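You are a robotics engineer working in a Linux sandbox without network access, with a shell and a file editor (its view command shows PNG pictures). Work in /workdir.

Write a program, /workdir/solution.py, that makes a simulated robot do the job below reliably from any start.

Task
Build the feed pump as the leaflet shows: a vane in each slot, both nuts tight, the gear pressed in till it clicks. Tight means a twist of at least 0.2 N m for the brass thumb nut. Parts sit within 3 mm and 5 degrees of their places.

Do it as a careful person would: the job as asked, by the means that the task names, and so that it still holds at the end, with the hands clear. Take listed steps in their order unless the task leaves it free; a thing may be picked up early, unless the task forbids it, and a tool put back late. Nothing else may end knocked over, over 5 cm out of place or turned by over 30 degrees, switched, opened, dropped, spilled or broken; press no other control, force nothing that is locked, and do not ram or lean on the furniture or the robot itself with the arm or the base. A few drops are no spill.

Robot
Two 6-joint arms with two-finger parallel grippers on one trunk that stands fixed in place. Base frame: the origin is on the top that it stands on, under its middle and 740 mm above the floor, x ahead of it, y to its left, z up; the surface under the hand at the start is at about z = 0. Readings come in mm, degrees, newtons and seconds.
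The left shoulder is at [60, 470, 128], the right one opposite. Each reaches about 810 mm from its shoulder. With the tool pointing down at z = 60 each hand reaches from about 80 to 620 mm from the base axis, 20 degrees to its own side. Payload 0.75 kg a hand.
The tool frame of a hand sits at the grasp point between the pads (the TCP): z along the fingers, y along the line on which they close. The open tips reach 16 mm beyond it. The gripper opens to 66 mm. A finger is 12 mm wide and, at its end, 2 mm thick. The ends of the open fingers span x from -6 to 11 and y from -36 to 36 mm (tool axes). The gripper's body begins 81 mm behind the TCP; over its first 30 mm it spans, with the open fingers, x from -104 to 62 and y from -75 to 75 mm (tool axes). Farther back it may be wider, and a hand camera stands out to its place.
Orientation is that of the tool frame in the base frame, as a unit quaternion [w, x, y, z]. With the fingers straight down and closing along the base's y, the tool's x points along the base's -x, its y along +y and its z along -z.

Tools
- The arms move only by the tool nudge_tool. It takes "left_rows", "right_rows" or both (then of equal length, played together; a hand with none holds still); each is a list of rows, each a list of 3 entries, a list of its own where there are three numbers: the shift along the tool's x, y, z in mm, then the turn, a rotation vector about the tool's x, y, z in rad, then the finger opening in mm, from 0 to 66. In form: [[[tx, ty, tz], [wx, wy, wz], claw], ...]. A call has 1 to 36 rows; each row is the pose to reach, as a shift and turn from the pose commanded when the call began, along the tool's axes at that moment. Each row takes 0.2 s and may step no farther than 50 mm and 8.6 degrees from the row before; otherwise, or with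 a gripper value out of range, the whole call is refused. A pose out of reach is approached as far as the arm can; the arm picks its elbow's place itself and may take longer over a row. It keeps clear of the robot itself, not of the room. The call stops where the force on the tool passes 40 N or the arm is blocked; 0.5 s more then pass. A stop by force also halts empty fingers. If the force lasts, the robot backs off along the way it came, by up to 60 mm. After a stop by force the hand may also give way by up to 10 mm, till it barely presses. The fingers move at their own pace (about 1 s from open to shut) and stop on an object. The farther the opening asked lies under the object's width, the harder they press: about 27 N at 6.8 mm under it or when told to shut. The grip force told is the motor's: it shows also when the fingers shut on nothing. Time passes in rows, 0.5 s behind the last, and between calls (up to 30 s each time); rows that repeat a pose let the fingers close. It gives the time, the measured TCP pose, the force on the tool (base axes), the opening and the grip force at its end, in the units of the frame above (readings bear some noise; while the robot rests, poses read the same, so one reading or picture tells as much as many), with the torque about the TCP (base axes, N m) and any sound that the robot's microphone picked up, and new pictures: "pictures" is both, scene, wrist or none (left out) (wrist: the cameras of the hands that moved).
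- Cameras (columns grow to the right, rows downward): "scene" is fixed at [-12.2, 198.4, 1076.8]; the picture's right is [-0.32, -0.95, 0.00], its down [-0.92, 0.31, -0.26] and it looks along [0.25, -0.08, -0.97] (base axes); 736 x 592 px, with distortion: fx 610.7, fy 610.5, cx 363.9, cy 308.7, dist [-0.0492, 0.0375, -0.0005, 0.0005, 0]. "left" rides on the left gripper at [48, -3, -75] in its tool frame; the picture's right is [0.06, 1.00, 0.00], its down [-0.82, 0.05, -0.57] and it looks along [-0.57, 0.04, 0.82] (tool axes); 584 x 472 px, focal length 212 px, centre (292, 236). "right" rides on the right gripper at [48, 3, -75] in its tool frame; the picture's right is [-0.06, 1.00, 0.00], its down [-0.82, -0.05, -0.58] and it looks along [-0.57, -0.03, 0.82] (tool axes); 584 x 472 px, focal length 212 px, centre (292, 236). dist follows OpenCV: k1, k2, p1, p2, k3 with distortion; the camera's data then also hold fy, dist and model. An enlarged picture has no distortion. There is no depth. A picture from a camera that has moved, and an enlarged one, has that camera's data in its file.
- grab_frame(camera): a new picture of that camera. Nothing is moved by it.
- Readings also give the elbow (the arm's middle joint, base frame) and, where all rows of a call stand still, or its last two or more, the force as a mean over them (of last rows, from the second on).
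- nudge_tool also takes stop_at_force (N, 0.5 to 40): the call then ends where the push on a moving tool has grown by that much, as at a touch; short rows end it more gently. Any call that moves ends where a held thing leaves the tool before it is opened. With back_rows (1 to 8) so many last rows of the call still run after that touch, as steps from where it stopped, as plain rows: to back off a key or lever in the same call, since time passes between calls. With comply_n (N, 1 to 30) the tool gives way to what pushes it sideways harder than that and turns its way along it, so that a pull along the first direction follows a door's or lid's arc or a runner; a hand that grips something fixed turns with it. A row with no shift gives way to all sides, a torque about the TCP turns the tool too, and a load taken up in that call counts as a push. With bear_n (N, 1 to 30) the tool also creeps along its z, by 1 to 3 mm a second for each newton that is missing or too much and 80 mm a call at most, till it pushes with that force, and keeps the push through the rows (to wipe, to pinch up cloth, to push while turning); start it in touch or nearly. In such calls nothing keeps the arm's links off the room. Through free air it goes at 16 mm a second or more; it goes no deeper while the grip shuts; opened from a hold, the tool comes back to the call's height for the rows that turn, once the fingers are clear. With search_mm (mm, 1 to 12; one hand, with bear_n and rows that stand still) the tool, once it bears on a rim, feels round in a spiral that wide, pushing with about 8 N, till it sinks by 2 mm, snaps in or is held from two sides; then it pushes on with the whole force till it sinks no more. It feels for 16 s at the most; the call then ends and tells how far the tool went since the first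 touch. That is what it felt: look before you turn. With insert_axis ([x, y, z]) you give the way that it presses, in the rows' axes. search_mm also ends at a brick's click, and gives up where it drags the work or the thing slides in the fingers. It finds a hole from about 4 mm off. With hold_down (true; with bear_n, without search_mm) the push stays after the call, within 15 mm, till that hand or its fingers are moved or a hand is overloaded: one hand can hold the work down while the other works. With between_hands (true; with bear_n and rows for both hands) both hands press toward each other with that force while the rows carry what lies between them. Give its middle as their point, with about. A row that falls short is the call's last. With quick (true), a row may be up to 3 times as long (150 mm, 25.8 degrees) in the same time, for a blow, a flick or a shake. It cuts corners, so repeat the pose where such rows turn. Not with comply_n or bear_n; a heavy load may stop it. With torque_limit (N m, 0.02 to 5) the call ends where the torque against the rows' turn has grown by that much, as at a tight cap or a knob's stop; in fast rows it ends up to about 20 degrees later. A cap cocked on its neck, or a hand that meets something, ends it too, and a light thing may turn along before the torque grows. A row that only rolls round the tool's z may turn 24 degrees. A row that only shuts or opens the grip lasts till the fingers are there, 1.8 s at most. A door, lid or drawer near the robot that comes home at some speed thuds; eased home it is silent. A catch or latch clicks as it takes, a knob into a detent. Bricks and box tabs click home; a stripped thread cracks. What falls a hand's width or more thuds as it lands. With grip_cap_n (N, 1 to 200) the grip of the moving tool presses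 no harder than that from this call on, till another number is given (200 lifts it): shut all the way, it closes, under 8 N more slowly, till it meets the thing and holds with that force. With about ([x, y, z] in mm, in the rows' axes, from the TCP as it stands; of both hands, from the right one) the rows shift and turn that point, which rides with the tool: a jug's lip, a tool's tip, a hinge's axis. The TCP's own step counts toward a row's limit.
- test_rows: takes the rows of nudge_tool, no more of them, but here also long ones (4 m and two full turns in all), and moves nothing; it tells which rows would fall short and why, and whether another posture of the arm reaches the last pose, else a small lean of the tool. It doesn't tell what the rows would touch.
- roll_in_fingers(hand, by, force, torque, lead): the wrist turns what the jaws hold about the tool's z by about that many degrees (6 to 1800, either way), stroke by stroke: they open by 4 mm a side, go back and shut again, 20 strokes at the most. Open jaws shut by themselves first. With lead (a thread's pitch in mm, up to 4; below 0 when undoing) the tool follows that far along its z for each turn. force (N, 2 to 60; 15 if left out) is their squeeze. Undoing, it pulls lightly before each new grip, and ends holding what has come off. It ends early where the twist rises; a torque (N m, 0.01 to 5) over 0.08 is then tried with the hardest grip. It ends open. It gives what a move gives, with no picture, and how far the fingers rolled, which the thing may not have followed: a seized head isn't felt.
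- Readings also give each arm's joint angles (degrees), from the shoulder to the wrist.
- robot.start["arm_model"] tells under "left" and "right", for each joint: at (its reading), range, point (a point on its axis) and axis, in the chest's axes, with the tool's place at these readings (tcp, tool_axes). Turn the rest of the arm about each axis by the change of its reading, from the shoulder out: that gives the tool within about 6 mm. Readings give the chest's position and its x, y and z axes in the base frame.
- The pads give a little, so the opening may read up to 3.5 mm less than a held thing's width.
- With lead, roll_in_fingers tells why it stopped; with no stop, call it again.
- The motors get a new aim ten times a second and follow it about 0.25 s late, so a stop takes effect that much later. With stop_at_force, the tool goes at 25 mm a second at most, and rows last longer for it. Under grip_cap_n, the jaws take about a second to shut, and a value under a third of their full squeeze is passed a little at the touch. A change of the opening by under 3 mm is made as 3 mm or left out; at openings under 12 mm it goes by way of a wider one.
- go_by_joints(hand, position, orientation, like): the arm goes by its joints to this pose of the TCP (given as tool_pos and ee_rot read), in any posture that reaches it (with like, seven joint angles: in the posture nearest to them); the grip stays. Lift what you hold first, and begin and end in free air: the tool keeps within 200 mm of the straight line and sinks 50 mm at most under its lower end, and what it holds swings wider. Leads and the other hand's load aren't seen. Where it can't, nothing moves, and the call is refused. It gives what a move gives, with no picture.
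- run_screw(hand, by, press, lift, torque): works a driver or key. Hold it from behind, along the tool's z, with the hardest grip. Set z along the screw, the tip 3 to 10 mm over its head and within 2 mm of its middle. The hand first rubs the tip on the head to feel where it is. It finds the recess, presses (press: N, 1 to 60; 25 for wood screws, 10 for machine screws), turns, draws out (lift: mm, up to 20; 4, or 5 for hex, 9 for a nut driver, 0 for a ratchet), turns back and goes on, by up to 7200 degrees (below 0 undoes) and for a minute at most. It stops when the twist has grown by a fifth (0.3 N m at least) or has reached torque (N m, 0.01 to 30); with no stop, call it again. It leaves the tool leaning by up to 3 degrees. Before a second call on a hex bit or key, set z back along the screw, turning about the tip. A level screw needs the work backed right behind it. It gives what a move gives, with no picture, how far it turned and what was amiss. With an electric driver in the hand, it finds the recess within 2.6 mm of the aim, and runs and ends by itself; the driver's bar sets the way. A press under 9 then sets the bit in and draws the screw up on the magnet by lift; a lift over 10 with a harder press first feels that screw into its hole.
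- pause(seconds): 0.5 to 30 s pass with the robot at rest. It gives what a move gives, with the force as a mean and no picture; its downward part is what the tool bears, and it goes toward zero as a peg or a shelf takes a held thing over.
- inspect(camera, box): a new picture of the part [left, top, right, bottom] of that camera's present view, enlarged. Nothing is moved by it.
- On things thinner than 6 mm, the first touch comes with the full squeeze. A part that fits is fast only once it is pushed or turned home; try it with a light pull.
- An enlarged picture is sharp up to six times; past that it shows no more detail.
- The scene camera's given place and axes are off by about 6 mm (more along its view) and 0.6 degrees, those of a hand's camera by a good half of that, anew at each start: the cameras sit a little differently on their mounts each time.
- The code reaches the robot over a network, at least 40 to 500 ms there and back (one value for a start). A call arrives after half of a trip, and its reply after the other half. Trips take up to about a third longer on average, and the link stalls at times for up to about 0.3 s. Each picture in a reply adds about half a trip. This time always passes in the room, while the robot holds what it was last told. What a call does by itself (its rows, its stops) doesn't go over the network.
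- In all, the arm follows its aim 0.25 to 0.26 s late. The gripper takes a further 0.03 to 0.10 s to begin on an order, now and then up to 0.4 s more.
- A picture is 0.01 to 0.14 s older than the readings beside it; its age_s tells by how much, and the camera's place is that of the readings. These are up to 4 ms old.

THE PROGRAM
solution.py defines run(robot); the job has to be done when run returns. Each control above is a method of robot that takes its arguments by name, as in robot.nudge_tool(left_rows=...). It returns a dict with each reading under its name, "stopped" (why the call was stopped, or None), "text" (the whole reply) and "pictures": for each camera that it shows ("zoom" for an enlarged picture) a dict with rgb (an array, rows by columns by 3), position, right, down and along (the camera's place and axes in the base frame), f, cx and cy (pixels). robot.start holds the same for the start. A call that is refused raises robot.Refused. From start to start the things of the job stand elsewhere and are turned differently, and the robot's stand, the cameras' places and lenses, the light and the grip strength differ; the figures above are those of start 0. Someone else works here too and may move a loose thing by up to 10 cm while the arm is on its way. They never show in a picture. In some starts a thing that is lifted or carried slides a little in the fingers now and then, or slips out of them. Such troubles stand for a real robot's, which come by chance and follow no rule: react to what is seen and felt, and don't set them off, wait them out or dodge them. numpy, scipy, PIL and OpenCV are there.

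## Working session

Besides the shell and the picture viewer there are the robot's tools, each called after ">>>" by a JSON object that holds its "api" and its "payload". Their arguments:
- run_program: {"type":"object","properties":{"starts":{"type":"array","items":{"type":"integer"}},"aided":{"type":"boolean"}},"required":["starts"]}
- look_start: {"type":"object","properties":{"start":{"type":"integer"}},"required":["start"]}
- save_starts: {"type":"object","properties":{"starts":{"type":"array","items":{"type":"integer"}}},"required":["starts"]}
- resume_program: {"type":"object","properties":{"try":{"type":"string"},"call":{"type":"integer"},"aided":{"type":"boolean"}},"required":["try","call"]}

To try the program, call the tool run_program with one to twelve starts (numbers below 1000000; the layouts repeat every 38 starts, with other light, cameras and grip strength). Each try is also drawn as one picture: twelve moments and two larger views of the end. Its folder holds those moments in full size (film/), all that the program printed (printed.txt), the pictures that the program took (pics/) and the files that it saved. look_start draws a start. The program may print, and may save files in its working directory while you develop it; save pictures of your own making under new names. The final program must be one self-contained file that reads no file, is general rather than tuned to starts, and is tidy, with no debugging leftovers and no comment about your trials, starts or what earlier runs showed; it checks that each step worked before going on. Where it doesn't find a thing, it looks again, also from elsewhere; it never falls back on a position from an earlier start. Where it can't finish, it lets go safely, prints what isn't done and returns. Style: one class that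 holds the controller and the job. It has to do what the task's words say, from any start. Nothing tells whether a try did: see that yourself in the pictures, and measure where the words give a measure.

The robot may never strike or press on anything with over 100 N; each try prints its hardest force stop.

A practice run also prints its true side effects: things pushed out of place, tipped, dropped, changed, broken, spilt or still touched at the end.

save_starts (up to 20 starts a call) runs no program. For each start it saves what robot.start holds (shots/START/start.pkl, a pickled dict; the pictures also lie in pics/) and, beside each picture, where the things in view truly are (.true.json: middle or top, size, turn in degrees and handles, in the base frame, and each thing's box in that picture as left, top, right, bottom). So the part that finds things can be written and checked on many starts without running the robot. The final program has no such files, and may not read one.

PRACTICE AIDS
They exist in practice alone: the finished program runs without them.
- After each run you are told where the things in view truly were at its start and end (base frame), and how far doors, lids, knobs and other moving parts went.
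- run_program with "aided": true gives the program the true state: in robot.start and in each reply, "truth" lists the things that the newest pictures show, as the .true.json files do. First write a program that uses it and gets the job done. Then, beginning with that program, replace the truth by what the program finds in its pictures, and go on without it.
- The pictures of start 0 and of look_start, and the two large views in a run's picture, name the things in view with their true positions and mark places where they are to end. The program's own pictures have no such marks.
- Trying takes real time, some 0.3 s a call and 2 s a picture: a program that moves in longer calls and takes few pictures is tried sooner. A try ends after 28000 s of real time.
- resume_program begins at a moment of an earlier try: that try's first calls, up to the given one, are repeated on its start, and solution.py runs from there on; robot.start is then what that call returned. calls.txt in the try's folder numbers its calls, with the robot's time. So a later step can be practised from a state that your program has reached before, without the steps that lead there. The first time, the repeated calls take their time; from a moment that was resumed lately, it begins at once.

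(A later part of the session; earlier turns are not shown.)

```bash
cd /workdir && cat src/b_vision.py
```

```text
# ---------------------------------------------------------------- pictures

def make_view(picture, camera):
    """A picture with the camera's pose and the masks that the fits need."""
    rgb = np.asarray(picture['rgb'])
    tone = cv2.GaussianBlur(np.sqrt(rgb.astype(np.float32) + 8), (0, 0), .9)
    tone = 1.5 * tone - .75 * tone.mean(2, keepdims=True)
    return Record(rgb=rgb, tone=tone, camera=camera, f=picture['f'], free=np.ones(rgb.shape[:2], np.uint8),
                  centre=np.array([picture['cx'], picture['cy']]) - .5, occluders=[])


def project(view, points):
    """Pixels and depths of points given in the base frame."""
    local = carry(inverse(view.camera), points)
    depth = np.maximum(local[..., 2], 1)
    return view.f * local[..., :2] / depth[..., None] + view.centre, depth


def sample(image, pixels):
    pixels = np.asarray(pixels, np.float32)
    return cv2.remap(image, pixels[..., 0], pixels[..., 1], cv2.INTER_LINEAR)


def in_sight(view, points):
    pixels, depth = project(view, points)
    inside = ((pixels > 5) & (pixels < np.array(view.free.shape[::-1]) - 6)).all(1) & (depth > 10)
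    inside &= view.free[tuple(np.where(inside, np.rint(pixels).T, 0).astype(int)[::-1])] > 0
    for T, form in view.occluders:
        back = inverse(T)
        inside &= ~concealed(carry(back, points), carry(back, view.camera[:3, 3]), form, .8)
    return inside


def edge_peaks(view, pixels, normals, reach):
    """Offsets and strengths of the edges that cross each sample's normal."""
    steps = np.arange(-int(reach) - 2, int(reach) + 3.)
    tangents = normals[:, ::-1] * (-1, 1)
    across = pixels[:, None] + steps[:, None] * normals[:, None]
    profile = sum(sample(view.tone, across + shift * tangents[:, None]) for shift in (-3, -1.5, 0, 1.5, 3)) / 5
    slope = np.linalg.norm(profile[:, 2:] - profile[:, :-2], axis=2) / 2
    before, here, after = slope[:, :-2], slope[:, 1:-1], slope[:, 2:]
    peak = (here > before) & (here >= after) & (here > np.clip(2.5 * np.median(slope), .03, .12))
    offsets = steps[2:-2] + np.where(peak, .5 * (before - after) / np.minimum(before - 2 * here + after, -1e-9), 0)
    return offsets, np.where(peak, np.sqrt(np.minimum(here, .3)), 0)


def fit_shape(view, form, start, spread, reaches, nudge=np.zeros(6)):
    """Pulls a shape's edges onto those of the picture, searching `reaches` mm to each side.

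    `spread` is the covariance of the start pose. The score is the share of edges that were found.
    """
    T, prior = displaced(start, nudge), np.linalg.inv(spread)
    for reach in reaches:
        edges = visible_edges(form, T, view.camera[:3, 3])
        wanted = len(edges)
        edges = edges[in_sight(view, carry(T, edges[:, :3]))]
        if len(edges) < 12:
            return Record(pose=start, spread=spread, score=0, seen=0)
        points = edges[:, :3]
        pixels, depth = project(view, carry(T, points))
        tangents = project(view, carry(T, points + .1 * edges[:, 3:]))[0] - pixels
        normals = tangents[:, ::-1] * (-1, 1) / (np.linalg.norm(tangents, axis=1)[:, None] + 1e-9)
        scale = view.f / np.median(depth)
        reach = max(3, reach * scale)
        offsets, strengths = edge_peaks(view, pixels, normals, reach)
        for turn in range(8):
            placed = carry(T, points)
            now, depth = project(view, placed)
            gaps = offsets - ((now - pixels) * normals).sum(1)[:, None]
            width = max(.8, .15 * scale, .6 * reach * .75 ** turn)
            votes = strengths * np.exp(-.5 * (gaps / width) ** 2)
            gap, vote = gaps[np.arange(len(gaps)), votes.argmax(1)], votes.max(1)
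            pull = np.c_[view.f * normals, -((now - view.centre) * normals).sum(1)] / depth[:, None]
            pull = pull @ view.camera[:3, :3].T
            slopes = np.c_[pull, np.cross(placed - T[:3, 3], pull)]
            weighted = slopes.T * vote / (vote + .1) / (2 * width) ** 2
            information = weighted @ slopes + prior
            T = displaced(T, np.linalg.solve(information, weighted @ gap + prior @ difference(T, start)))
    found = np.exp(-.5 * (gap / width) ** 2) * vote / (vote + .03)
    return Record(pose=T, spread=np.linalg.inv(information), score=found.mean(), seen=len(points) / wanted,
                  pixels=now, found=found)


def best_fit(view, form, starts, spread, reaches):
    """The best of several fits: from each start, then from poses scattered round the leader."""
    def merit(fit):
        return fit.score * fit.seen ** .5
    best = max((fit_shape(view, form, start, spread, reaches) for start in starts), key=merit)
    if best.score > .3:
        for step in np.random.default_rng(0).multivariate_normal(np.zeros(6), 25 * best.spread, 4):
            best = max(best, fit_shape(view, form, best.pose, spread, (1, .6), step), key=merit)
    if not form.period:
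        best.pose = best.pose @ upright(yaw=heading(inverse(best.pose) @ starts[0]))
    return best


def level_grid(centre, half, z, cell):
    """Points of a level plane; rows run along y, columns along x."""
    xs, ys = (centre[i] + np.arange(-half[i], half[i] + cell / 2, cell) for i in (0, 1))
    return np.dstack(np.meshgrid(xs, ys) + (np.full((len(ys), len(xs)), float(z)),))


def lay_flat(view, image, grid):
    """An image of this view at the points of a grid."""
    pixels, depth = project(view, grid)
    pixels[depth <= 1] = -9
    return sample(image, pixels)


def cast(view, pixels, z):
    """Where the rays through these pixels meet the level plane at height z."""
    rays = np.c_[(np.reshape(pixels, (-1, 2)) - view.centre) / view.f, np.ones(np.size(pixels) // 2)]
    rays = rays @ view.camera[:3, :3].T
    return view.camera[:3, 3] + rays * (z - view.camera[2, 3]) / np.minimum(rays[:, 2:], -.2)


def edge_maps(view, grid, cell, directions=12):
    """For each direction of an edge's normal, how clearly such an edge lies at each cell of a level grid."""
    valid = lay_flat(view, view.free, grid) > 0
    if view.occluders:
        valid[valid] = in_sight(view, grid[valid])
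    shrink = cell * view.f / np.median(project(view, grid[valid])[1]) if valid.any() else 1
    tone = lay_flat(view, cv2.GaussianBlur(view.tone, (0, 0), .35 * shrink) if shrink > 2.5 else view.tone, grid)
    valid = cv2.erode(valid.astype(np.uint8), np.ones((5, 5), np.uint8)) > 0
    gx, gy = (cv2.Sobel(tone, cv2.CV_32F, *order, scale=1 / 8) for order in ((1, 0), (0, 1)))
    xx, xy, yy = (gx * gx).sum(2), (gx * gy).sum(2), (gy * gy).sum(2)
    slopes = [np.sqrt(np.abs(xx * np.cos(a) ** 2 + xy * np.sin(2 * a) + yy * np.sin(a) ** 2)).astype(np.float32)
              for a in np.arange(directions) * np.pi / directions]
    maps = []
    for k, slope in enumerate(slopes):
        clear = np.maximum(slope - 1.5 * slopes[k - directions // 2], 0) / (slope + .25) * valid
        maps.append(cv2.GaussianBlur(cv2.dilate(clear, np.ones((2, 2), np.uint8), anchor=(0, 0)), (0, 0), .7))
    return maps


def match_shape(view, form, centre, half, yaws, cell, count, allowed=None):
    """The likeliest poses, with their scores, of a shape that rests within `half` of `centre`.

    Edges far from the height of its top shift by perspective, so a wide search leaves them out.
    """
    eye, level = view.camera[:3, 3], centre[2] + form.top
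    rim = int(1.5 * form.size / cell) + 6
    grid = level_grid(centre, np.add(half, rim * cell), level, cell)
    maps, grid = edge_maps(view, grid, cell), grid[rim:-rim, rim:-rim]
    rows, columns = grid.shape[:2]
    best, best_yaw = np.zeros((2, rows, columns), np.float32)
    for yaw in yaws:
        T = upright(*centre, yaw) @ form.rest
        edges = visible_edges(form, T, eye)
        edges = edges[np.abs(carry(T, edges[:, :3])[:, 2] - level) < .8 + .7 * cell * (eye[2] - level) / max(half)]
        edges = edges[::1 + len(edges) // 100]
        here, ahead = (cast(view, project(view, carry(T, edges[:, :3] + step * edges[:, 3:]))[0], level)[:, :2]
                       for step in (0, .1))
        cells = np.clip(np.floor((here - centre[:2]) / cell).astype(int) + rim, 0, 2 * rim)
        normals = np.arctan2(*(ahead - here).T[::-1]) + np.pi / 2
        total = np.zeros_like(best)
        for (u, v), k in zip(cells, np.rint(normals / np.pi * len(maps)).astype(int) % len(maps)):
            total += maps[k][v:v + rows, u:u + columns]
        total /= max(len(edges), 12)
        best_yaw[total > best] = yaw
        best = np.maximum(best, total)
    if allowed is not None:
        best *= lay_flat(view, allowed, grid) > 0
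    matches = []
    for _ in range(count):
        v, u = np.unravel_index(best.argmax(), best.shape)
        matches.append((best[v, u], upright(*grid[v, u, :2], centre[2], best_yaw[v, u]) @ form.rest))
        cv2.circle(best, (int(u), int(v)), max(2, int(form.size / cell / 2)), 0, -1)
    return matches


def all_yaws(form, cell):
    return np.linspace(0, form.period, 1 + int(form.period * form.size / cell / 2.5), endpoint=False)


def silhouette(view, form, T, margin=0.):
    pixels, depth = project(view, carry(T, form.corners))
    mask, hull = np.zeros_like(view.free), cv2.convexHull(np.rint(np.clip(pixels, -9999, 9999)).astype(np.int32))
    cv2.fillPoly(mask, [hull], 1)
    cv2.polylines(mask, [hull], True, 1, int(np.clip(2 * margin * view.f / depth.mean(), 1, 200)))
    return mask > 0


def tint_at(view, points):
    """The median tint at those of the points that are in sight."""
    points = points[in_sight(view, points)]
    return np.median(sample(view.tint, project(view, points[None])[0])[0], axis=0) if len(points) else np.zeros(3)


def colours(view):
    """Brightness, red over green and green over blue, all as logarithms."""
    red, green, blue = cv2.split(np.log(cv2.GaussianBlur(view.rgb.astype(np.float32), (0, 0), 1.1) + 6))
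    return np.dstack([green, red - green, green - blue])


def read_table(view):
    """Marks where the view shows bare table and gives each pixel's tint against the table's."""
    colour = colours(view)
    gx, gy = (cv2.Sobel(colour, cv2.CV_32F, *order, scale=1 / 8) * (1, 2, 1) for order in ((1, 0), (0, 1)))
    slope = np.sqrt((gx ** 2 + gy ** 2).sum(2))
    smooth = (slope < .016 + 2.2 * np.median(slope)) & (view.free > 0)
    smooth = cv2.morphologyEx(smooth.astype(np.uint8), cv2.MORPH_OPEN, np.ones((4, 4), np.uint8))
    count, labels, sizes, _ = cv2.connectedComponentsWithStats(smooth, connectivity=4)
    patches = [(k, np.median(colour[labels == k], axis=0)) for k in 1 + np.argsort(-sizes[1:, 4]) if sizes[k, 4] > 150]
    brown = [(k, c) for k, c in patches if .03 < c[1] < .5 and -.05 < c[2] < .15 + 1.5 * c[1] and c[0] > 3.8]
    view.bare, view.tint = np.zeros(smooth.shape, bool), np.zeros_like(colour)
    if not brown:
        return
    seed = (labels == brown[0][0]).astype(np.float32)
    small = cv2.resize(np.dstack([colour * seed[..., None], seed]), None, fx=1 / 8, fy=1 / 8,
                       interpolation=cv2.INTER_AREA)
    small = cv2.GaussianBlur(small, (0, 0), 3) + .02 * cv2.GaussianBlur(small, (0, 0), 12)
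    small = small + 1e-4 * np.r_[brown[0][1], 1].astype(np.float32)
    view.tint = colour - cv2.resize(small[..., :3] / small[..., 3:], smooth.shape[::-1])
    like_table = (np.abs(view.tint[..., 1:]).max(2) < .13) & (np.abs(view.tint[..., 0] + .15) < .5)
    chosen = [k for k, _ in brown if like_table[labels == k].mean() > .7]
    view.bare = np.isin(labels, chosen) & like_table


def red_overlap(view, form, T):
    """How well the shape's silhouette and the red patch that it touches cover each other, from 0 to 1."""
    redness, inside = colours(view)[..., 1], silhouette(view, form, T)
    near = silhouette(view, form, T, 12) & (view.free > 0)
    if not (near & ~inside).any():
        return 0
    red = near & (redness > np.median(redness[near & ~inside]) + .17)
    labels = cv2.connectedComponents(red.astype(np.uint8))[1]
    red &= np.isin(labels, labels[inside])
    return (red & inside).sum() / max(1, (red | inside & near).sum())


def blobs(mask, smallest):
    """The pixels of each patch of a mask, as rows of column and row."""
    count, labels, sizes, _ = cv2.connectedComponentsWithStats(mask.astype(np.uint8))
    return [np.argwhere(labels == k)[:, ::-1] for k in range(1, count) if sizes[k, 4] >= smallest]


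def proposals(view, kind, form, z, clutter):
    """Likely poses of a shape in the clutter of a view."""
    height = view.camera[2, 3]
    if kind == 'vane':
        red = clutter & (view.tint[..., 1] > .17) & (view.tint[..., 2] > -.15)
        spots = [cast(view, blob, z + form.top / 2) for blob in blobs(red, 25)]
        windows = [(spot.mean(0), (5, 5), height / 700, 1) for spot in spots if np.ptp(spot, axis=0).max() < 40]
    elif form is SHAPES[kind]:
        spot = cast(view, np.argwhere(clutter[::4, ::4])[:, ::-1] * 4, z + form.top)
        windows = [((spot.min(0) + spot.max(0)) / 2, np.ptp(spot, axis=0)[:2] / 2 + 5, .7 + form.size / 40, 4)]
    else:
        depth = cv2.distanceTransform((~view.bare).astype(np.uint8), cv2.DIST_L2, 3) * height / view.f
        spot = cast(view, np.argwhere((clutter & (depth > 4) & (depth < 30))[::3, ::3])[:, ::-1] * 3, z + form.top)
        windows = []
        while len(spot):
            near = np.abs(spot - spot[np.abs(spot - spot[0]).max(1) < 40].mean(0)).max(1) < 40
            windows.append((spot[near].mean(0), np.ptp(spot[near], axis=0)[:2] / 2 + 6, .4 + form.size / 30, 1))
            spot = spot[~near]
    allowed = cv2.dilate(clutter.astype(np.uint8), np.ones((61, 61), np.uint8))
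    matches = [match for centre, half, cell, count in windows for match in
               match_shape(view, form, np.r_[centre[:2], z], half, all_yaws(form, cell), cell, count, allowed)]
    return [T for score, T in sorted(matches, key=lambda match: -match[0])[:6] if score > .13]


def telling(fit):
    """Ranks fits of different shapes; a small shape finds its edges more easily by chance."""
    return fit.score * (fit.form.size * fit.seen) ** .25


def distance_map(mask):
    """The distance of each cell of the table's map from the marked ones; below zero among them."""
    outside, inside = (cv2.distanceTransform(m.astype(np.uint8), cv2.DIST_L2, 5) for m in (~mask, mask))
    return MAP_CELL * np.clip(outside - inside, -999, 999)


def turned_round(T):
    return T @ upright(yaw=np.pi)


def recognise(view, kind, form, start, spread):
    """A fit of a shape near a proposal, if its edges, colour and surroundings bear it out."""
    around = silhouette(view, form, start, 11) & ~silhouette(view, form, start, 6) & (view.free > 0)
    if not around.any() or view.bare[around].mean() < .35:
        return None
    if kind == 'block':
        fitting = np.array([(x, 0, 22) for x in range(72, 82)])
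        if tint_at(view, carry(start, np.c_[oblong(52, 32, 12), np.full(8, 31)]))[1] > -.3:
            return None
        if tint_at(view, carry(start, fitting))[1] < tint_at(view, carry(turned_round(start), fitting))[1]:
            start = turned_round(start)
    fit = best_fit(view, form, [start], spread, (2, 1) if kind == 'vane' else (5, 2.5, 1.2))
    if fit.score < .42 or fit.seen < .6:
        return None
    fit.kind, fit.form, fit.around = kind, form, view.bare[around].mean()
    return fit
```

```bash
cd /workdir && cat src/c_arm.py
```

```text
# ---------------------------------------------------------------- the controller

ARM_ERRORS = np.r_[np.array([1.5, 1.5, 1.5, 3, 3, 3]) * DEG, .005, .015, .015, .03, .03, .003, 10, 10, 10]
EASY_POSTURE = np.array([50, 25, 85, 0, 70, 0]) * DEG
LOCAL_ERRORS = np.r_[.7, .7, .8, np.full(3, .25 * DEG)]
FIT_ERRORS = np.r_[.12, .12, .6, .5 * DEG, .5 * DEG, .15 * DEG]
JOINT_STIFFNESS = np.array([43, 265, 227, 10, 37, 10]) * 1000.
JOINT_SAG = np.array([(0, 0, -.25, 0, -.05, 0), (0, -1.03, -.08, 0, 0, 0), (0, -.14, -.04, 0, 0, 0)]) * DEG
JOINT_FRICTION = np.array([(.09, .35, .3, .09, .17, .11), (0, .55, 0, 0, 0, 0), (0, .08, .02, 0, 0, 0)]) * DEG
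JOINT_SCATTER = np.array([.05, .12, .08, .12, .14, .1]) * DEG
CAMERA_MOUNTS = {'left': pose((47, -2.9, -74.7), rotation((-.4895, -.4613, 1.459))),
                 'right': pose((47, 2.9, -74.7), rotation((-.4684, -.4975, 1.5738)))}
PICTURE_SIZE = np.array([584, 472])
TIP = np.array([3.4, 0, 16])
TIP_CORNERS = np.array([(-1.5, 0, 16), (8.4, 0, 16)])
OPEN = 66
ATTEMPTS = 12
STROKE = 180 * DEG
GRASP_ERRORS = np.r_[.6, .4, .6, 1 * DEG, .7 * DEG, 1.5 * DEG]
SLIDE_ERRORS = np.r_[3, .4, 3, 1 * DEG, 8 * DEG, 1.5 * DEG]
LIKE_POSE = np.r_[12, 12, 12, np.full(3, 7 * DEG)]
TRAVEL_LEVEL = 105
DETOURS = [(370, 150), (290, 150), (330, 300)]
MAP_CELL, CLUTTER_TOP, LEAFLET_TOP, LEAFLET_SLOPE = 3, 28, 270, .25
MAP = level_grid((330, 40), (420, 660), 0, MAP_CELL)
POSTS = [(0, 0, 48, 118), (0, 0, 20, 1000), (60, 470, 75, 200), (60, -470, 75, 200)]
Trouble = RuntimeError
PARKING = {'left': 35 * DEG, 'right': 5 * DEG}
LOOKOUTS = {'left': [(250, -6, (10, -35, -80)), (430, 8, (-78, -48, -18, 10))],
            'right': [(250, -6, (25, 75)), (430, 8, (78, 50, 22))]}
SURVEY_BOX = [160, 0, 425, 214]


class PumpBuilder:
    """Finds the parts, keeps the arms calibrated against them and builds the pump.

    One Kalman filter holds what the arms' readings hide (joint offsets, a shift of the base and
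    an error that fades with motion) together with the place and heading of each thing.
    """

    def __init__(self, robot):
        self.robot = robot
        self.reply = robot.start
        self.state, self.spread = np.zeros(0), np.zeros((0, 0))
        self.things = [Record(kind=kind, form=SHAPES[kind], slot=self.add_unknowns(np.ones(4)), base=None,
                              found=False, fast=False, last_seen=None, moves=0) for kind in KIT]
        self.block = self.things[0]
        self.arms = [self.make_arm(hand) for hand in HANDS]
        self.views, self.room, self.costs, self.snapped = [], None, {}, False

    # ------------------------------------------------------------ kinematics

    def make_arm(self, hand):
        model, chest = self.robot.start['arm_model'][hand], np.array(self.robot.start['chest position'])
        axes = np.array(model['axis'])[JOINTS]
        arm = Record(hand=hand, zero=np.array(model['at'])[JOINTS] * DEG,
                     limits=np.array(model['range'])[JOINTS] * DEG,
                     axes=axes / np.linalg.norm(axes, axis=1)[:, None],
                     points=np.array(model['point'])[JOINTS] + chest,
                     home=pose(chest + model['tcp'], rotation(rotation_vector(np.array(model['tool_axes']).T))),
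                     slot=self.add_unknowns(np.r_[ARM_ERRORS, LOCAL_ERRORS]), mount=CAMERA_MOUNTS[hand],
                     drift=np.zeros(6), opening=OPEN, held=None, grip=None, in_step=False, knows_block=False,
                     bumps=0, failures=[], focal=self.robot.start['pictures'][hand]['f'])
        arm.joints = arm.zero.copy()
        arm.looked_from = arm.aim = arm.zero.copy()
        return arm

    def chain(self, arm, joints):
        """The tool's pose and its Jacobian."""
        R, shift, axes, points = np.eye(3), np.zeros(3), [], []
        for axis, point, angle in zip(arm.axes, arm.points, joints - arm.zero):
            axes.append(R @ axis)
            points.append(R @ point + shift)
            R = R @ rotation(axis * angle)
            shift = points[-1] - R @ point
        T = pose(shift, R) @ arm.home
        return T, np.vstack([np.cross(axes, T[:3, 3] - np.array(points)).T, np.transpose(axes)])

    def true_chain(self, arm, joints):
        errors = self.state[arm.slot]
        T, jacobian = self.chain(arm, joints + errors[:6] + errors[6:12] * (joints - EASY_POSTURE))
        return displaced(T, errors[15:] + np.r_[errors[12:15], 0, 0, 0]), jacobian

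    def tool(self, arm):
        """Where the tool truly is."""
        return self.true_chain(arm, arm.joints)[0]

    def iterate(self, arm, target, joints):
        for _ in range(25):
            T, jacobian = self.true_chain(arm, joints)
            error = difference(T, target)
            if np.abs(error * (1, 1, 1, 200, 200, 200)).max() < .01:
                return joints
            step = np.linalg.lstsq(jacobian, error, rcond=None)[0]
            joints = joints + step / max(1, np.abs(step).max() / .4)
        return None

    def bearing(self, arm, position):
        """Direction and distance of a place from the arm's waist."""
        x, y = np.asarray(position)[:2] - arm.points[0, :2]
        return np.arctan2(y, x), np.hypot(x, y)

    def solve(self, arm, target, near=None):
        """The joint readings at which the tool truly has this pose, or None.

        Without readings to stay `near`, a margin is kept to the limits of the joints.
        """
        seed = near
        if near is None:
            swing = wrapped(self.bearing(arm, target[:3, 3])[0] - self.bearing(arm, arm.home[:3, 3])[0])
            roll = arm.zero[5] + (heading(target) - heading(arm.home) - swing) * np.sign(arm.axes[5, 2])
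            seed = np.r_[arm.zero[0] + swing * arm.axes[0, 2], EASY_POSTURE[1:5], wrapped(roll)]
        joints = self.iterate(arm, target, seed)
        if joints is None:
            return None
        margin = 1 * DEG if near is not None else 7 * DEG
        room = np.minimum(joints - arm.limits[:, 0], arm.limits[:, 1] - joints).min()
        return joints if room > margin and joints[2] > 22 * DEG + margin and abs(joints[3]) < 1.3 else None

    def leaned(self, arm, target, angle):
        """The pose with the fingers swung outward from the arm's waist, about their tips."""
        around, tip = self.bearing(arm, target[:3, 3])[0], pose(carry(target, TIP))
        return tip @ pose(R=rotation(angle * np.array([np.sin(around), -np.cos(around), 0]))) @ inverse(tip) @ target

    def solve_loosely(self, arm, target, near=None):
        """Like `solve`, but the tool may lean as far as it has to."""
        for angle in (0, 4, -6, 8, 12, -14, 17, 23, 30):
            joints = self.solve(arm, self.leaned(arm, target, angle * DEG), near)
            if joints is not None:
                return joints
        return None

    # ------------------------------------------------------------ motion

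    def note(self, reply):
        self.reply = reply
        self.snapped |= 'snap' in reply['text'].partition('heard:')[2]
        for arm in self.arms:
            read = pose(reply[arm.hand + '_tool_pos'], from_quaternion(reply[arm.hand + '_ee_rot']))
            joints = np.array(reply[arm.hand + '_joint angles'])[JOINTS] * DEG
            T, jacobian = self.chain(arm, joints)
            weights = np.r_[np.full(3, 1 / .07 ** 2), np.full(3, 1 / (.05 * DEG) ** 2)]
            normal = jacobian.T * weights @ jacobian + np.eye(6) / (.05 * DEG) ** 2
            arm.joints = joints + np.linalg.solve(normal, jacobian.T * weights @ difference(T, read))
        return reply

    def width(self, arm):
        return self.reply[arm.hand + '_gripper_width']

    def aim_for(self, arm, joints, senses=0):
        """The aim that holds these readings against gravity, and friction if the joints are to move."""
        reach = self.bearing(arm, self.chain(arm, joints)[0][:3, 3])[1] / 400
        load = np.array([1, reach, reach * HANDLING[arm.held.kind].weight if arm.held else 0])
        return joints + arm.drift + load @ JOINT_SAG + senses * (load @ JOINT_FRICTION)

    def get_in_step(self, arm):
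        """Rows count from the last order, which a stop leaves unknown; this gives a known one."""
        aim, arm.in_step = self.aim_for(arm, arm.joints), True
        T = self.chain(arm, aim)[0]
        try:
            self.note(self.robot.go_by_joints(hand=arm.hand, position=T[:3, 3].tolist(), like=np.insert(
                aim / DEG, 2, 0).tolist(), orientation=to_quaternion(T[:3, :3])))
        except self.robot.Refused:
            aim = arm.joints
        arm.aim = aim

    def play(self, arm, aims, **options):
        """Sends joint aims as rows; false if the robot stopped short."""
        aims, k = [arm.aim, *aims], 1
        while k < len(aims):
            step = difference(self.chain(arm, aims[k - 1])[0], self.chain(arm, aims[k])[0])
            if np.linalg.norm(step[:3]) > 48 or np.linalg.norm(step[3:]) > 8.2 * DEG:
                aims.insert(k, (aims[k - 1] + aims[k]) / 2)
            else:
                k += 1
        for batch in np.array_split(aims[1:], (len(aims) + 34) // 36):
            back = inverse(self.chain(arm, arm.aim)[0])
            steps = [back @ self.chain(arm, aim)[0] for aim in batch]
            rows = [[T[:3, 3].tolist(), rotation_vector(T[:3, :3]).tolist(), float(arm.opening)] for T in steps]
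            self.note(self.robot.nudge_tool(**{arm.hand + '_rows': rows}, **options))
            arm.aim = batch[-1]
            stop = self.reply['stopped']
            if stop:
                arm.aim = arm.joints
            if arm.held is not None and ('held thing' in (stop or '') or self.width(arm) < arm.held_width - 2.5):
                self.let_slip(arm)
            if stop:
                return False
        return True

    def let_slip(self, arm):
        thing, arm.held = arm.held, None
        self.forget(thing, self.tool(arm)[:3, 3])
        raise Trouble(f'the {thing.kind} slipped out')

    def eased_path(self, arm, stations, pace):
        """Readings for each row on the way through the stations, slow at the start and at the end."""
        stations, lengths = np.vstack([arm.joints, *stations]), [0]
        for start, end in zip(stations, stations[1:]):
            step = self.chain(arm, (start + end) / 2)[1] @ (end - start)
            lengths.append(lengths[-1] + max(np.linalg.norm(step[:3]), np.linalg.norm(step[3:]) * pace / (7 * DEG)))
        marks = [0]
        while len(marks) == 1 or marks[-1] < lengths[-1]:
            marks.append(marks[-1] + min(pace, 6 + marks[-1], 2 + .5 * (lengths[-1] - marks[-1])))
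        return np.array([np.interp(marks, lengths, readings) for readings in stations.T]).T

    def drive(self, arm, stations, pace=35, free=True, **options):
        """Leads the joints through these readings, each with a lead that overcomes its friction."""
        if not arm.in_step:
            self.get_in_step(arm)
        path = self.eased_path(arm, stations, pace)
        senses = np.clip(np.diff(path, axis=0) / (.002 * DEG), -1, 1)
        aims = [self.aim_for(arm, joints, sense) for joints, sense in zip(path[1:], senses)]
        done = self.play(arm, aims + [aims[-1]] * 2 + [self.aim_for(arm, path[-1])], **options)
        if free and not done:
            stop, back = self.reply['stopped'], np.abs(path - arm.joints).sum(1).argmin()
            self.drive(arm, [path[max(0, back - 2)]], 10, False)
            arm.bumps += 1
            raise Trouble(stop)
        if free:
            error = path[-1] - arm.joints
            arm.drift = .9 * arm.drift + .2 * np.clip(error, -.5 * DEG, .5 * DEG)
            arm.in_step = np.abs(error).max() < 1.2 * DEG
        return done

    def miss(self, arm, target, point):
        """How far a point of the tool is from where the target pose has it, and the Jacobian of that."""
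        T, jacobian = self.true_chain(arm, arm.joints)
        return difference(T @ pose(point), target @ pose(point)), lever(T[:3, :3] @ point) @ jacobian

    def settle(self, arm, target, point=TIP, within=(.4, 1.3, .6 * DEG), tries=6, free=True, slope=(0, 0)):
        """Trims the pose till `point` is `within` (sideways, in height, in turn) of its place.

        Sideways counts from a line through that place with this `slope`. Small steps of a joint scatter, so
        each round moves only the joints that are worth it; one that stuck gets more lead the next time.
        """
        weights, stuck = np.diag(1 / np.repeat(within, (2, 1, 3))), np.zeros(6)
        weights[:2, 2] = -np.array(slope) / within[0]
        for attempt in range(tries + 1):
            error, jacobian = (weights @ part for part in self.miss(arm, target, point))
            if max(np.hypot(*error[:2]), abs(error[2]), np.linalg.norm(error[3:])) < 1:
                return True
            if attempt == tries:
                return False
            options = []
            for chosen in (list(c) for n in range(1, 7) for c in combinations(range(6), n)):
                step = np.zeros(6)
                step[chosen] = np.linalg.lstsq(jacobian[:, chosen], error, rcond=None)[0]
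                scatter = (jacobian[:, chosen] * JOINT_SCATTER[chosen]) ** 2
                options.append((((error - jacobian @ step) ** 2).sum() + .3 * scatter.sum(), step))
            start, step = arm.joints, min(options, key=lambda option: option[0])[1]
            stuck *= stuck * step > 0
            if not self.drive(arm, [start + step + stuck], free=free):
                return False
            stuck = (stuck + np.sign(step) * JOINT_SCATTER * .6) * ((arm.joints - start) * step < .3 * step ** 2)

    def lag(self, arm, target):
        """How far the hand is above a target."""
        return -self.miss(arm, target, TIP)[0][2]

    def give(self, arm):
        """How far the joints, and with them the hand, give way to a push of 1 N from below."""
        rates = self.chain(arm, arm.joints)[1][2]
        return rates / JOINT_STIFFNESS, rates @ (rates / JOINT_STIFFNESS)

    def lower(self, arm, target, force, within, swing=None):
        """Sinks to `within` mm of a target below; false if something holds the hand up against that force.

        With `swing`, the joints' change for a rise of 1 mm, it goes by that and not in a straight line.
        """
        most, short = min(1.5 + force * self.give(arm)[1], 12), 0
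        while (gap := self.lag(arm, target)) > within:
            depth = min(gap + short, most)
            if swing is None:
                done = self.glide(arm, raised(target, gap - depth), 5, free=False)
            else:
                done = self.drive(arm, [arm.joints - depth * swing], 4, free=False)
            sunk = gap - self.lag(arm, target)
            short = max(depth - sunk, 0)
            if not done or short > .7 * most and sunk < .15:
                return gap - sunk < within
        return True

    def glide(self, arm, target, pace=20, **options):
        """A straight move of the tool; it leans only where it could not reach otherwise."""
        stations = self.line_of_stations(arm, arm.joints, target)
        if not stations:
            raise Trouble('a pose is out of reach')
        return self.drive(arm, stations, pace, **options)

    def line_of_stations(self, arm, joints, target):
        start, stations = self.true_chain(arm, joints)[0], []
        step = difference(start, target)
        count = int(max(np.linalg.norm(step[:3]) / 30, np.linalg.norm(step[3:]) / (15 * DEG))) + 1
        for k in range(count):
            joints = self.solve_loosely(arm, displaced(start, step * (k + 1) / count), joints)
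            if joints is None:
                return []
            stations.append(joints)
        return stations

    def above(self, arm, joints):
        """Stations that take the hand straight up till it, and what it holds, clears all on the table."""
        T = self.true_chain(arm, joints)[0]
        rise = TRAVEL_LEVEL - carry(T, self.outline(arm)[:, :3])[:, 2].min()
        return self.line_of_stations(arm, joints, raised(T, rise)) if rise > 3 else []

    def travel(self, arm, target):
        """Up, across on a way that clears the tall things, and down to the target."""
        goal = self.solve_loosely(arm, target)
        if goal is None:
            raise Trouble('a pose is out of reach')
        if np.linalg.norm(target[:3, 3] - self.parking(arm)[:3, 3]) > 1:
            self.park(self.other(arm))
        up, down = self.above(arm, arm.joints), self.above(arm, goal)[::-1] + [goal]
        ends = [(up or [arm.joints])[-1], down[0]]
        ways = [[]] + [[self.drawn_in(arm, joints, *via) for joints in ends] for via in DETOURS]
        ways.sort(key=lambda way: self.crowding_along(arm, [ends[0], *way, ends[1]]) + len(way))
        self.drive(arm, up + ways[arm.bumps % len(ways)] + down, 45)
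        arm.bumps = 0

    def drawn_in(self, arm, joints, distance, height):
        """The same swing of the waist and roll of the wrist, with the hand elsewhere."""
        around = self.bearing(arm, self.true_chain(arm, joints)[0][:3, 3])[0]
        inner = self.solve_loosely(arm, self.polar_pose(arm, around, distance, height))
        return joints if inner is None else np.r_[inner[:5], joints[5]]

    def polar_pose(self, arm, around, distance, height, lean=0):
        """A pose by direction and distance from the arm's waist, with the camera on the inner side."""
        x, y = arm.points[0, :2] + distance * np.array([np.cos(around), np.sin(around)])
        return tool_down((x, y, height), around + np.pi, lean)

    def other(self, arm):
        return self.arms[arm is self.arms[0]]

    def parking(self, arm):
        return self.polar_pose(arm, PARKING[arm.hand], 230, 290)

    def park(self, arm):
        if np.linalg.norm(difference(self.tool(arm), self.parking(arm))[:3]) > 60:
            self.travel(arm, self.parking(arm))

    def set_fingers(self, arm, opening, **options):
        arm.opening = float(np.clip(opening, 0, OPEN))
        return self.play(arm, [arm.aim], **options)

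    def twist(self, arm, opening, angle):
        """Sets the fingers, then rolls the hand clockwise; gives the twist in N m that it bears at the end."""
        turns = [*np.linspace(0, angle, int(abs(angle) / (23 * DEG)) + 2), angle, angle, angle]
        rows = [[[0, 0, 0], [0, 0, float(turn)], opening] for turn in turns]
        self.note(self.robot.nudge_tool(**{arm.hand + '_rows': rows}))
        arm.aim, arm.opening = arm.aim - np.eye(6)[5] * angle * np.sign(arm.axes[5, 2]), opening
        if self.reply['stopped']:
            arm.aim = arm.joints
            raise Trouble(self.reply['stopped'])
        return self.reply[arm.hand + '_wrist_torque'][2]

    # ------------------------------------------------------------ the filter

    def add_unknowns(self, errors):
        count = len(self.state)
        self.state = np.r_[self.state, np.zeros(len(errors))]
        self.spread = np.pad(self.spread, (0, len(errors)))
        slot = np.arange(count, len(self.state))
        self.spread[slot, slot] = np.square(errors)
        return slot

    def put(self, thing, T, error, turn_error, height_error=.2):
        """Forgets what was known of a thing's place and takes this one; a fitted part's is on the block."""
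        T = T @ inverse(thing.form.rest)
        self.state[thing.slot] = *T[:3, 3], heading(T)
        self.spread[thing.slot], self.spread[:, thing.slot] = 0, 0
        self.spread[thing.slot, thing.slot] = np.square([error, error, height_error, turn_error])

    def forget(self, thing, last_seen=None):
        thing.last_seen = self.place_of(thing)[:3, 3] if last_seen is None else last_seen
        thing.found, thing.fast, thing.base = False, False, None

    def unsettle(self, thing, error, turn_error):
        """Allows for a shift of the thing that has not been seen."""
        self.spread[thing.slot, thing.slot] += np.square([error, error, 0, turn_error])

    def place_of(self, thing):
        T = upright(*self.state[thing.slot]) @ thing.form.rest
        return T if thing.base is None else self.place_of(thing.base) @ T

    def fade_local_error(self, arm, keep=None):
        if keep is None:
            keep = np.exp(-np.sum(((arm.joints - arm.looked_from) / (.5, .5, .5, .5, .5, 1.5)) ** 2) - .002)
        local, arm.looked_from = arm.slot[15:], arm.joints
        self.state[local] *= keep
        self.spread[local] *= keep
        self.spread[:, local] *= keep
        self.spread[local, local] += (1 - keep ** 2) * LOCAL_ERRORS ** 2

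    def sighting_slopes(self, arm, thing):
        """How the unknowns shift the pose at which this arm's camera sees a thing."""
        (T, jacobian), place = self.true_chain(arm, arm.joints), self.place_of(thing)[:3, 3]
        slopes = np.zeros((6, len(self.state)))
        slopes[:, arm.slot] = -lever(place - T[:3, 3]) @ np.c_[jacobian, jacobian * (arm.joints - EASY_POSTURE),
                                                               np.eye(6)[:, :3], np.eye(6)]
        frame = np.eye(4)
        for link in filter(None, (thing.base, thing)):
            origin = carry(frame, self.state[link.slot[:3]])
            slopes[:, link.slot] = (lever(place - origin) @ np.kron(np.eye(2), frame[:3, :3]))[:, [0, 1, 2, 5]]
            frame = self.place_of(link)
        return slopes

    def absorb(self, arm, thing, fit):
        """Learns from a sighting, unless it is too far from what was expected."""
        T, slopes = self.place_of(thing), self.sighting_slopes(arm, thing)
        to_foot = lever(-T[:3, 2] * thing.form.edges[:, 2].max())
        expected = slopes @ self.spread @ slopes.T + 4 * fit.spread + to_foot * FIT_ERRORS ** 2 @ to_foot.T
        surprise = difference(T, fit.pose)
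        if surprise @ np.linalg.solve(expected, surprise) > 40:
            return False
        gain = self.spread @ slopes.T @ np.linalg.inv(expected)
        self.state += gain @ surprise
        self.spread -= gain @ expected @ gain.T
        return True

    # ------------------------------------------------------------ looking

    def box_round(self, arm, points):
        """The part of the hand camera's picture that shows these points."""
        whole = Record(camera=self.tool(arm) @ arm.mount, f=arm.focal, centre=PICTURE_SIZE / 2)
        pixels = np.clip(project(whole, points)[0], 0, PICTURE_SIZE)
        size = np.clip((np.ptp(pixels, axis=0) / PICTURE_SIZE).max(), 1 / 6, 1) * PICTURE_SIZE
        corner = np.clip((pixels.min(0) + pixels.max(0) - size) / 2, 0, PICTURE_SIZE - size)
        return np.rint(np.r_[corner, corner + size]).astype(int).tolist()

    def photograph(self, arm, points=None):
        """A view from the hand's camera, enlarged to show these points or all that lies before the fingers."""
        box = SURVEY_BOX if points is None else self.box_round(arm, points)
        picture = self.robot.inspect(camera=arm.hand, box=box)['pictures']['zoom']
        view = make_view(picture, self.tool(arm) @ arm.mount)
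        for side in (-1, 1):
            corners = project(view, carry(self.tool(arm), finger_corners(self.width(arm), side)))[0]
            ends = [corners[k] + 40 * (corners[k] - corners[near]) for k, near in ((4, 3), (0, 1))]
            wedge = np.rint(np.vstack([corners, ends])).astype(np.int32)
            cv2.fillPoly(view.free, [wedge], 0)
            cv2.polylines(view.free, [wedge], True, 0, int(4 + view.f / 80))
        return view

    def standing(self):
        """The things whose place is known and that no hand holds."""
        return [thing for thing in self.things if thing.found and (thing.base or thing).found
                and all(thing is not arm.held for arm in self.arms)]

    def occluders(self, arm, but=None):
        solids = [(self.place_of(thing), thing.form) for thing in self.standing() if thing is not but]
        if arm.held is not None and arm.held is not but:
            solids.append((self.tool(arm) @ arm.grip, arm.held.form))
        return solids

    def calibrate_camera(self, arm):
        """Finds the camera's place on the hand from the open fingers' edges."""
        edges = []
        for side in (-1, 1):
            corners = finger_corners(self.width(arm), side)
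            edges += [line(a, b, .7) for a, b in zip(corners, corners[1:])]
        fingers, T = shape(0, edges, []), self.tool(arm)
        view = self.photograph(arm, carry(T, [(14, -52, 14), (14, 52, 14), (-16, -48, -24), (-16, 48, -24)]))
        view.free[:] = 1
        points = fingers.edges[::3, :3]
        outward = np.cross(fingers.edges[::3, 3:], points - arm.mount[:3, 3]) * -np.sign(points[:, 1:2])
        outward /= np.linalg.norm(outward, axis=1)[:, None]
        shifts = np.mgrid[-9:10, -9:10, -10:11].reshape(3, -1).T
        light, dark = (sample(view.tone.mean(2), project(view, carry(T, points + shifts[:, None] + gap * outward))[0])
                       for gap in (.8, -.8))
        start = T @ pose(shifts[np.clip(light - dark, -1, 2).mean(1).argmax()])
        turning = lever(-T[:3, :3] @ arm.mount[:3, 3])
        spread = turning @ np.diag(np.r_[3., 3, 3, np.full(3, .5 * DEG)] ** 2) @ turning.T
        fit = fit_shape(view, fingers, start, spread, (2, 1, .5))
        if fit.score > .7:
            arm.mount = inverse(fit.pose) @ view.camera
        return fit.score > .7

    def doubts(self, arm, thing):
        """The spread of the pose at which a thing will be seen, and how far aside it may be."""
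        slopes = self.sighting_slopes(arm, thing)
        spread = slopes @ self.spread @ slopes.T + np.diag(FIT_ERRORS ** 2)
        return spread, 3.5 * np.sqrt(max(spread[0, 0], spread[1, 1]))

    def sight(self, arm, thing):
        """Looks at a thing where it is expected; false if it isn't there. Its top plate also tells of the block."""
        self.fade_local_error(arm)
        view = self.photograph(arm, surroundings(thing.form, self.place_of(thing), 4 + self.doubts(arm, thing)[1]))
        plates = [part for part in self.things if part.base is thing and part.fast and part.form.size > 50]
        return any([self.measure(arm, part, view) for part in plates[-1:] + [thing]])

    def measure(self, arm, thing, view):
        """Fits a thing to a view from where the arm is now, and learns from that."""
        (spread, doubt), T = self.doubts(arm, thing), self.place_of(thing)
        view.camera, view.occluders = self.tool(arm) @ arm.mount, self.occluders(arm, thing)
        starts = [T]
        if doubt > 3:
            foot, step = T @ inverse(thing.form.rest), 4 * DEG
            swing = int(min(3 * np.sqrt(spread[5, 5]), thing.form.period / 2) / step)
            matches = match_shape(view, thing.form, foot[:3, 3], (doubt, doubt), heading(foot) + step * np.arange(
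                -swing, swing + 1), .2 + thing.form.size / 70, 1 + 2 * (doubt > 8))
            starts += [start for _, start in matches]
        reaches = (6, 3, 1.5, .8) if doubt > 20 else (3, 1.5, .8) if doubt > 6 else (1.5, .8)
        fit = best_fit(view, thing.form, starts, 4 * spread, reaches)
        if thing.kind == 'vane' and thing.base is None:
            fit.score *= min(1, red_overlap(view, thing.form, fit.pose) / .7)
        return fit.score > .45 and fit.seen > .12 and self.absorb(arm, thing, fit)

    def sight_held(self, arm):
        """Measures how the held thing sits in the fingers, where it may have slid."""
        T, form = self.tool(arm), arm.held.form
        view = self.photograph(arm, surroundings(form, T @ arm.grasped, 10))
        axes = np.kron(np.eye(2), T[:3, :3])
        tight, loose = (axes @ np.diag(errors ** 2) @ axes.T for errors in (GRASP_ERRORS, SLIDE_ERRORS))
        fit = best_fit(view, form, [T @ arm.grasped], tight, (1.5, .8, .5))
        if fit.score < .8:
            slides = [T @ pose((x, 0, z)) @ arm.grasped for x in (-6, -3, 0, 3, 6) for z in (-3, 0, 3, 6)]
            slid = best_fit(view, form, slides, loose, (2.5, 1.2, .5))
            if slid.score > max(fit.score + .08, .45):
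                fit, arm.grasped = slid, inverse(T) @ slid.pose
        if fit.score > .4:
            arm.grip = inverse(T) @ fit.pose
        return fit.score > .4
```

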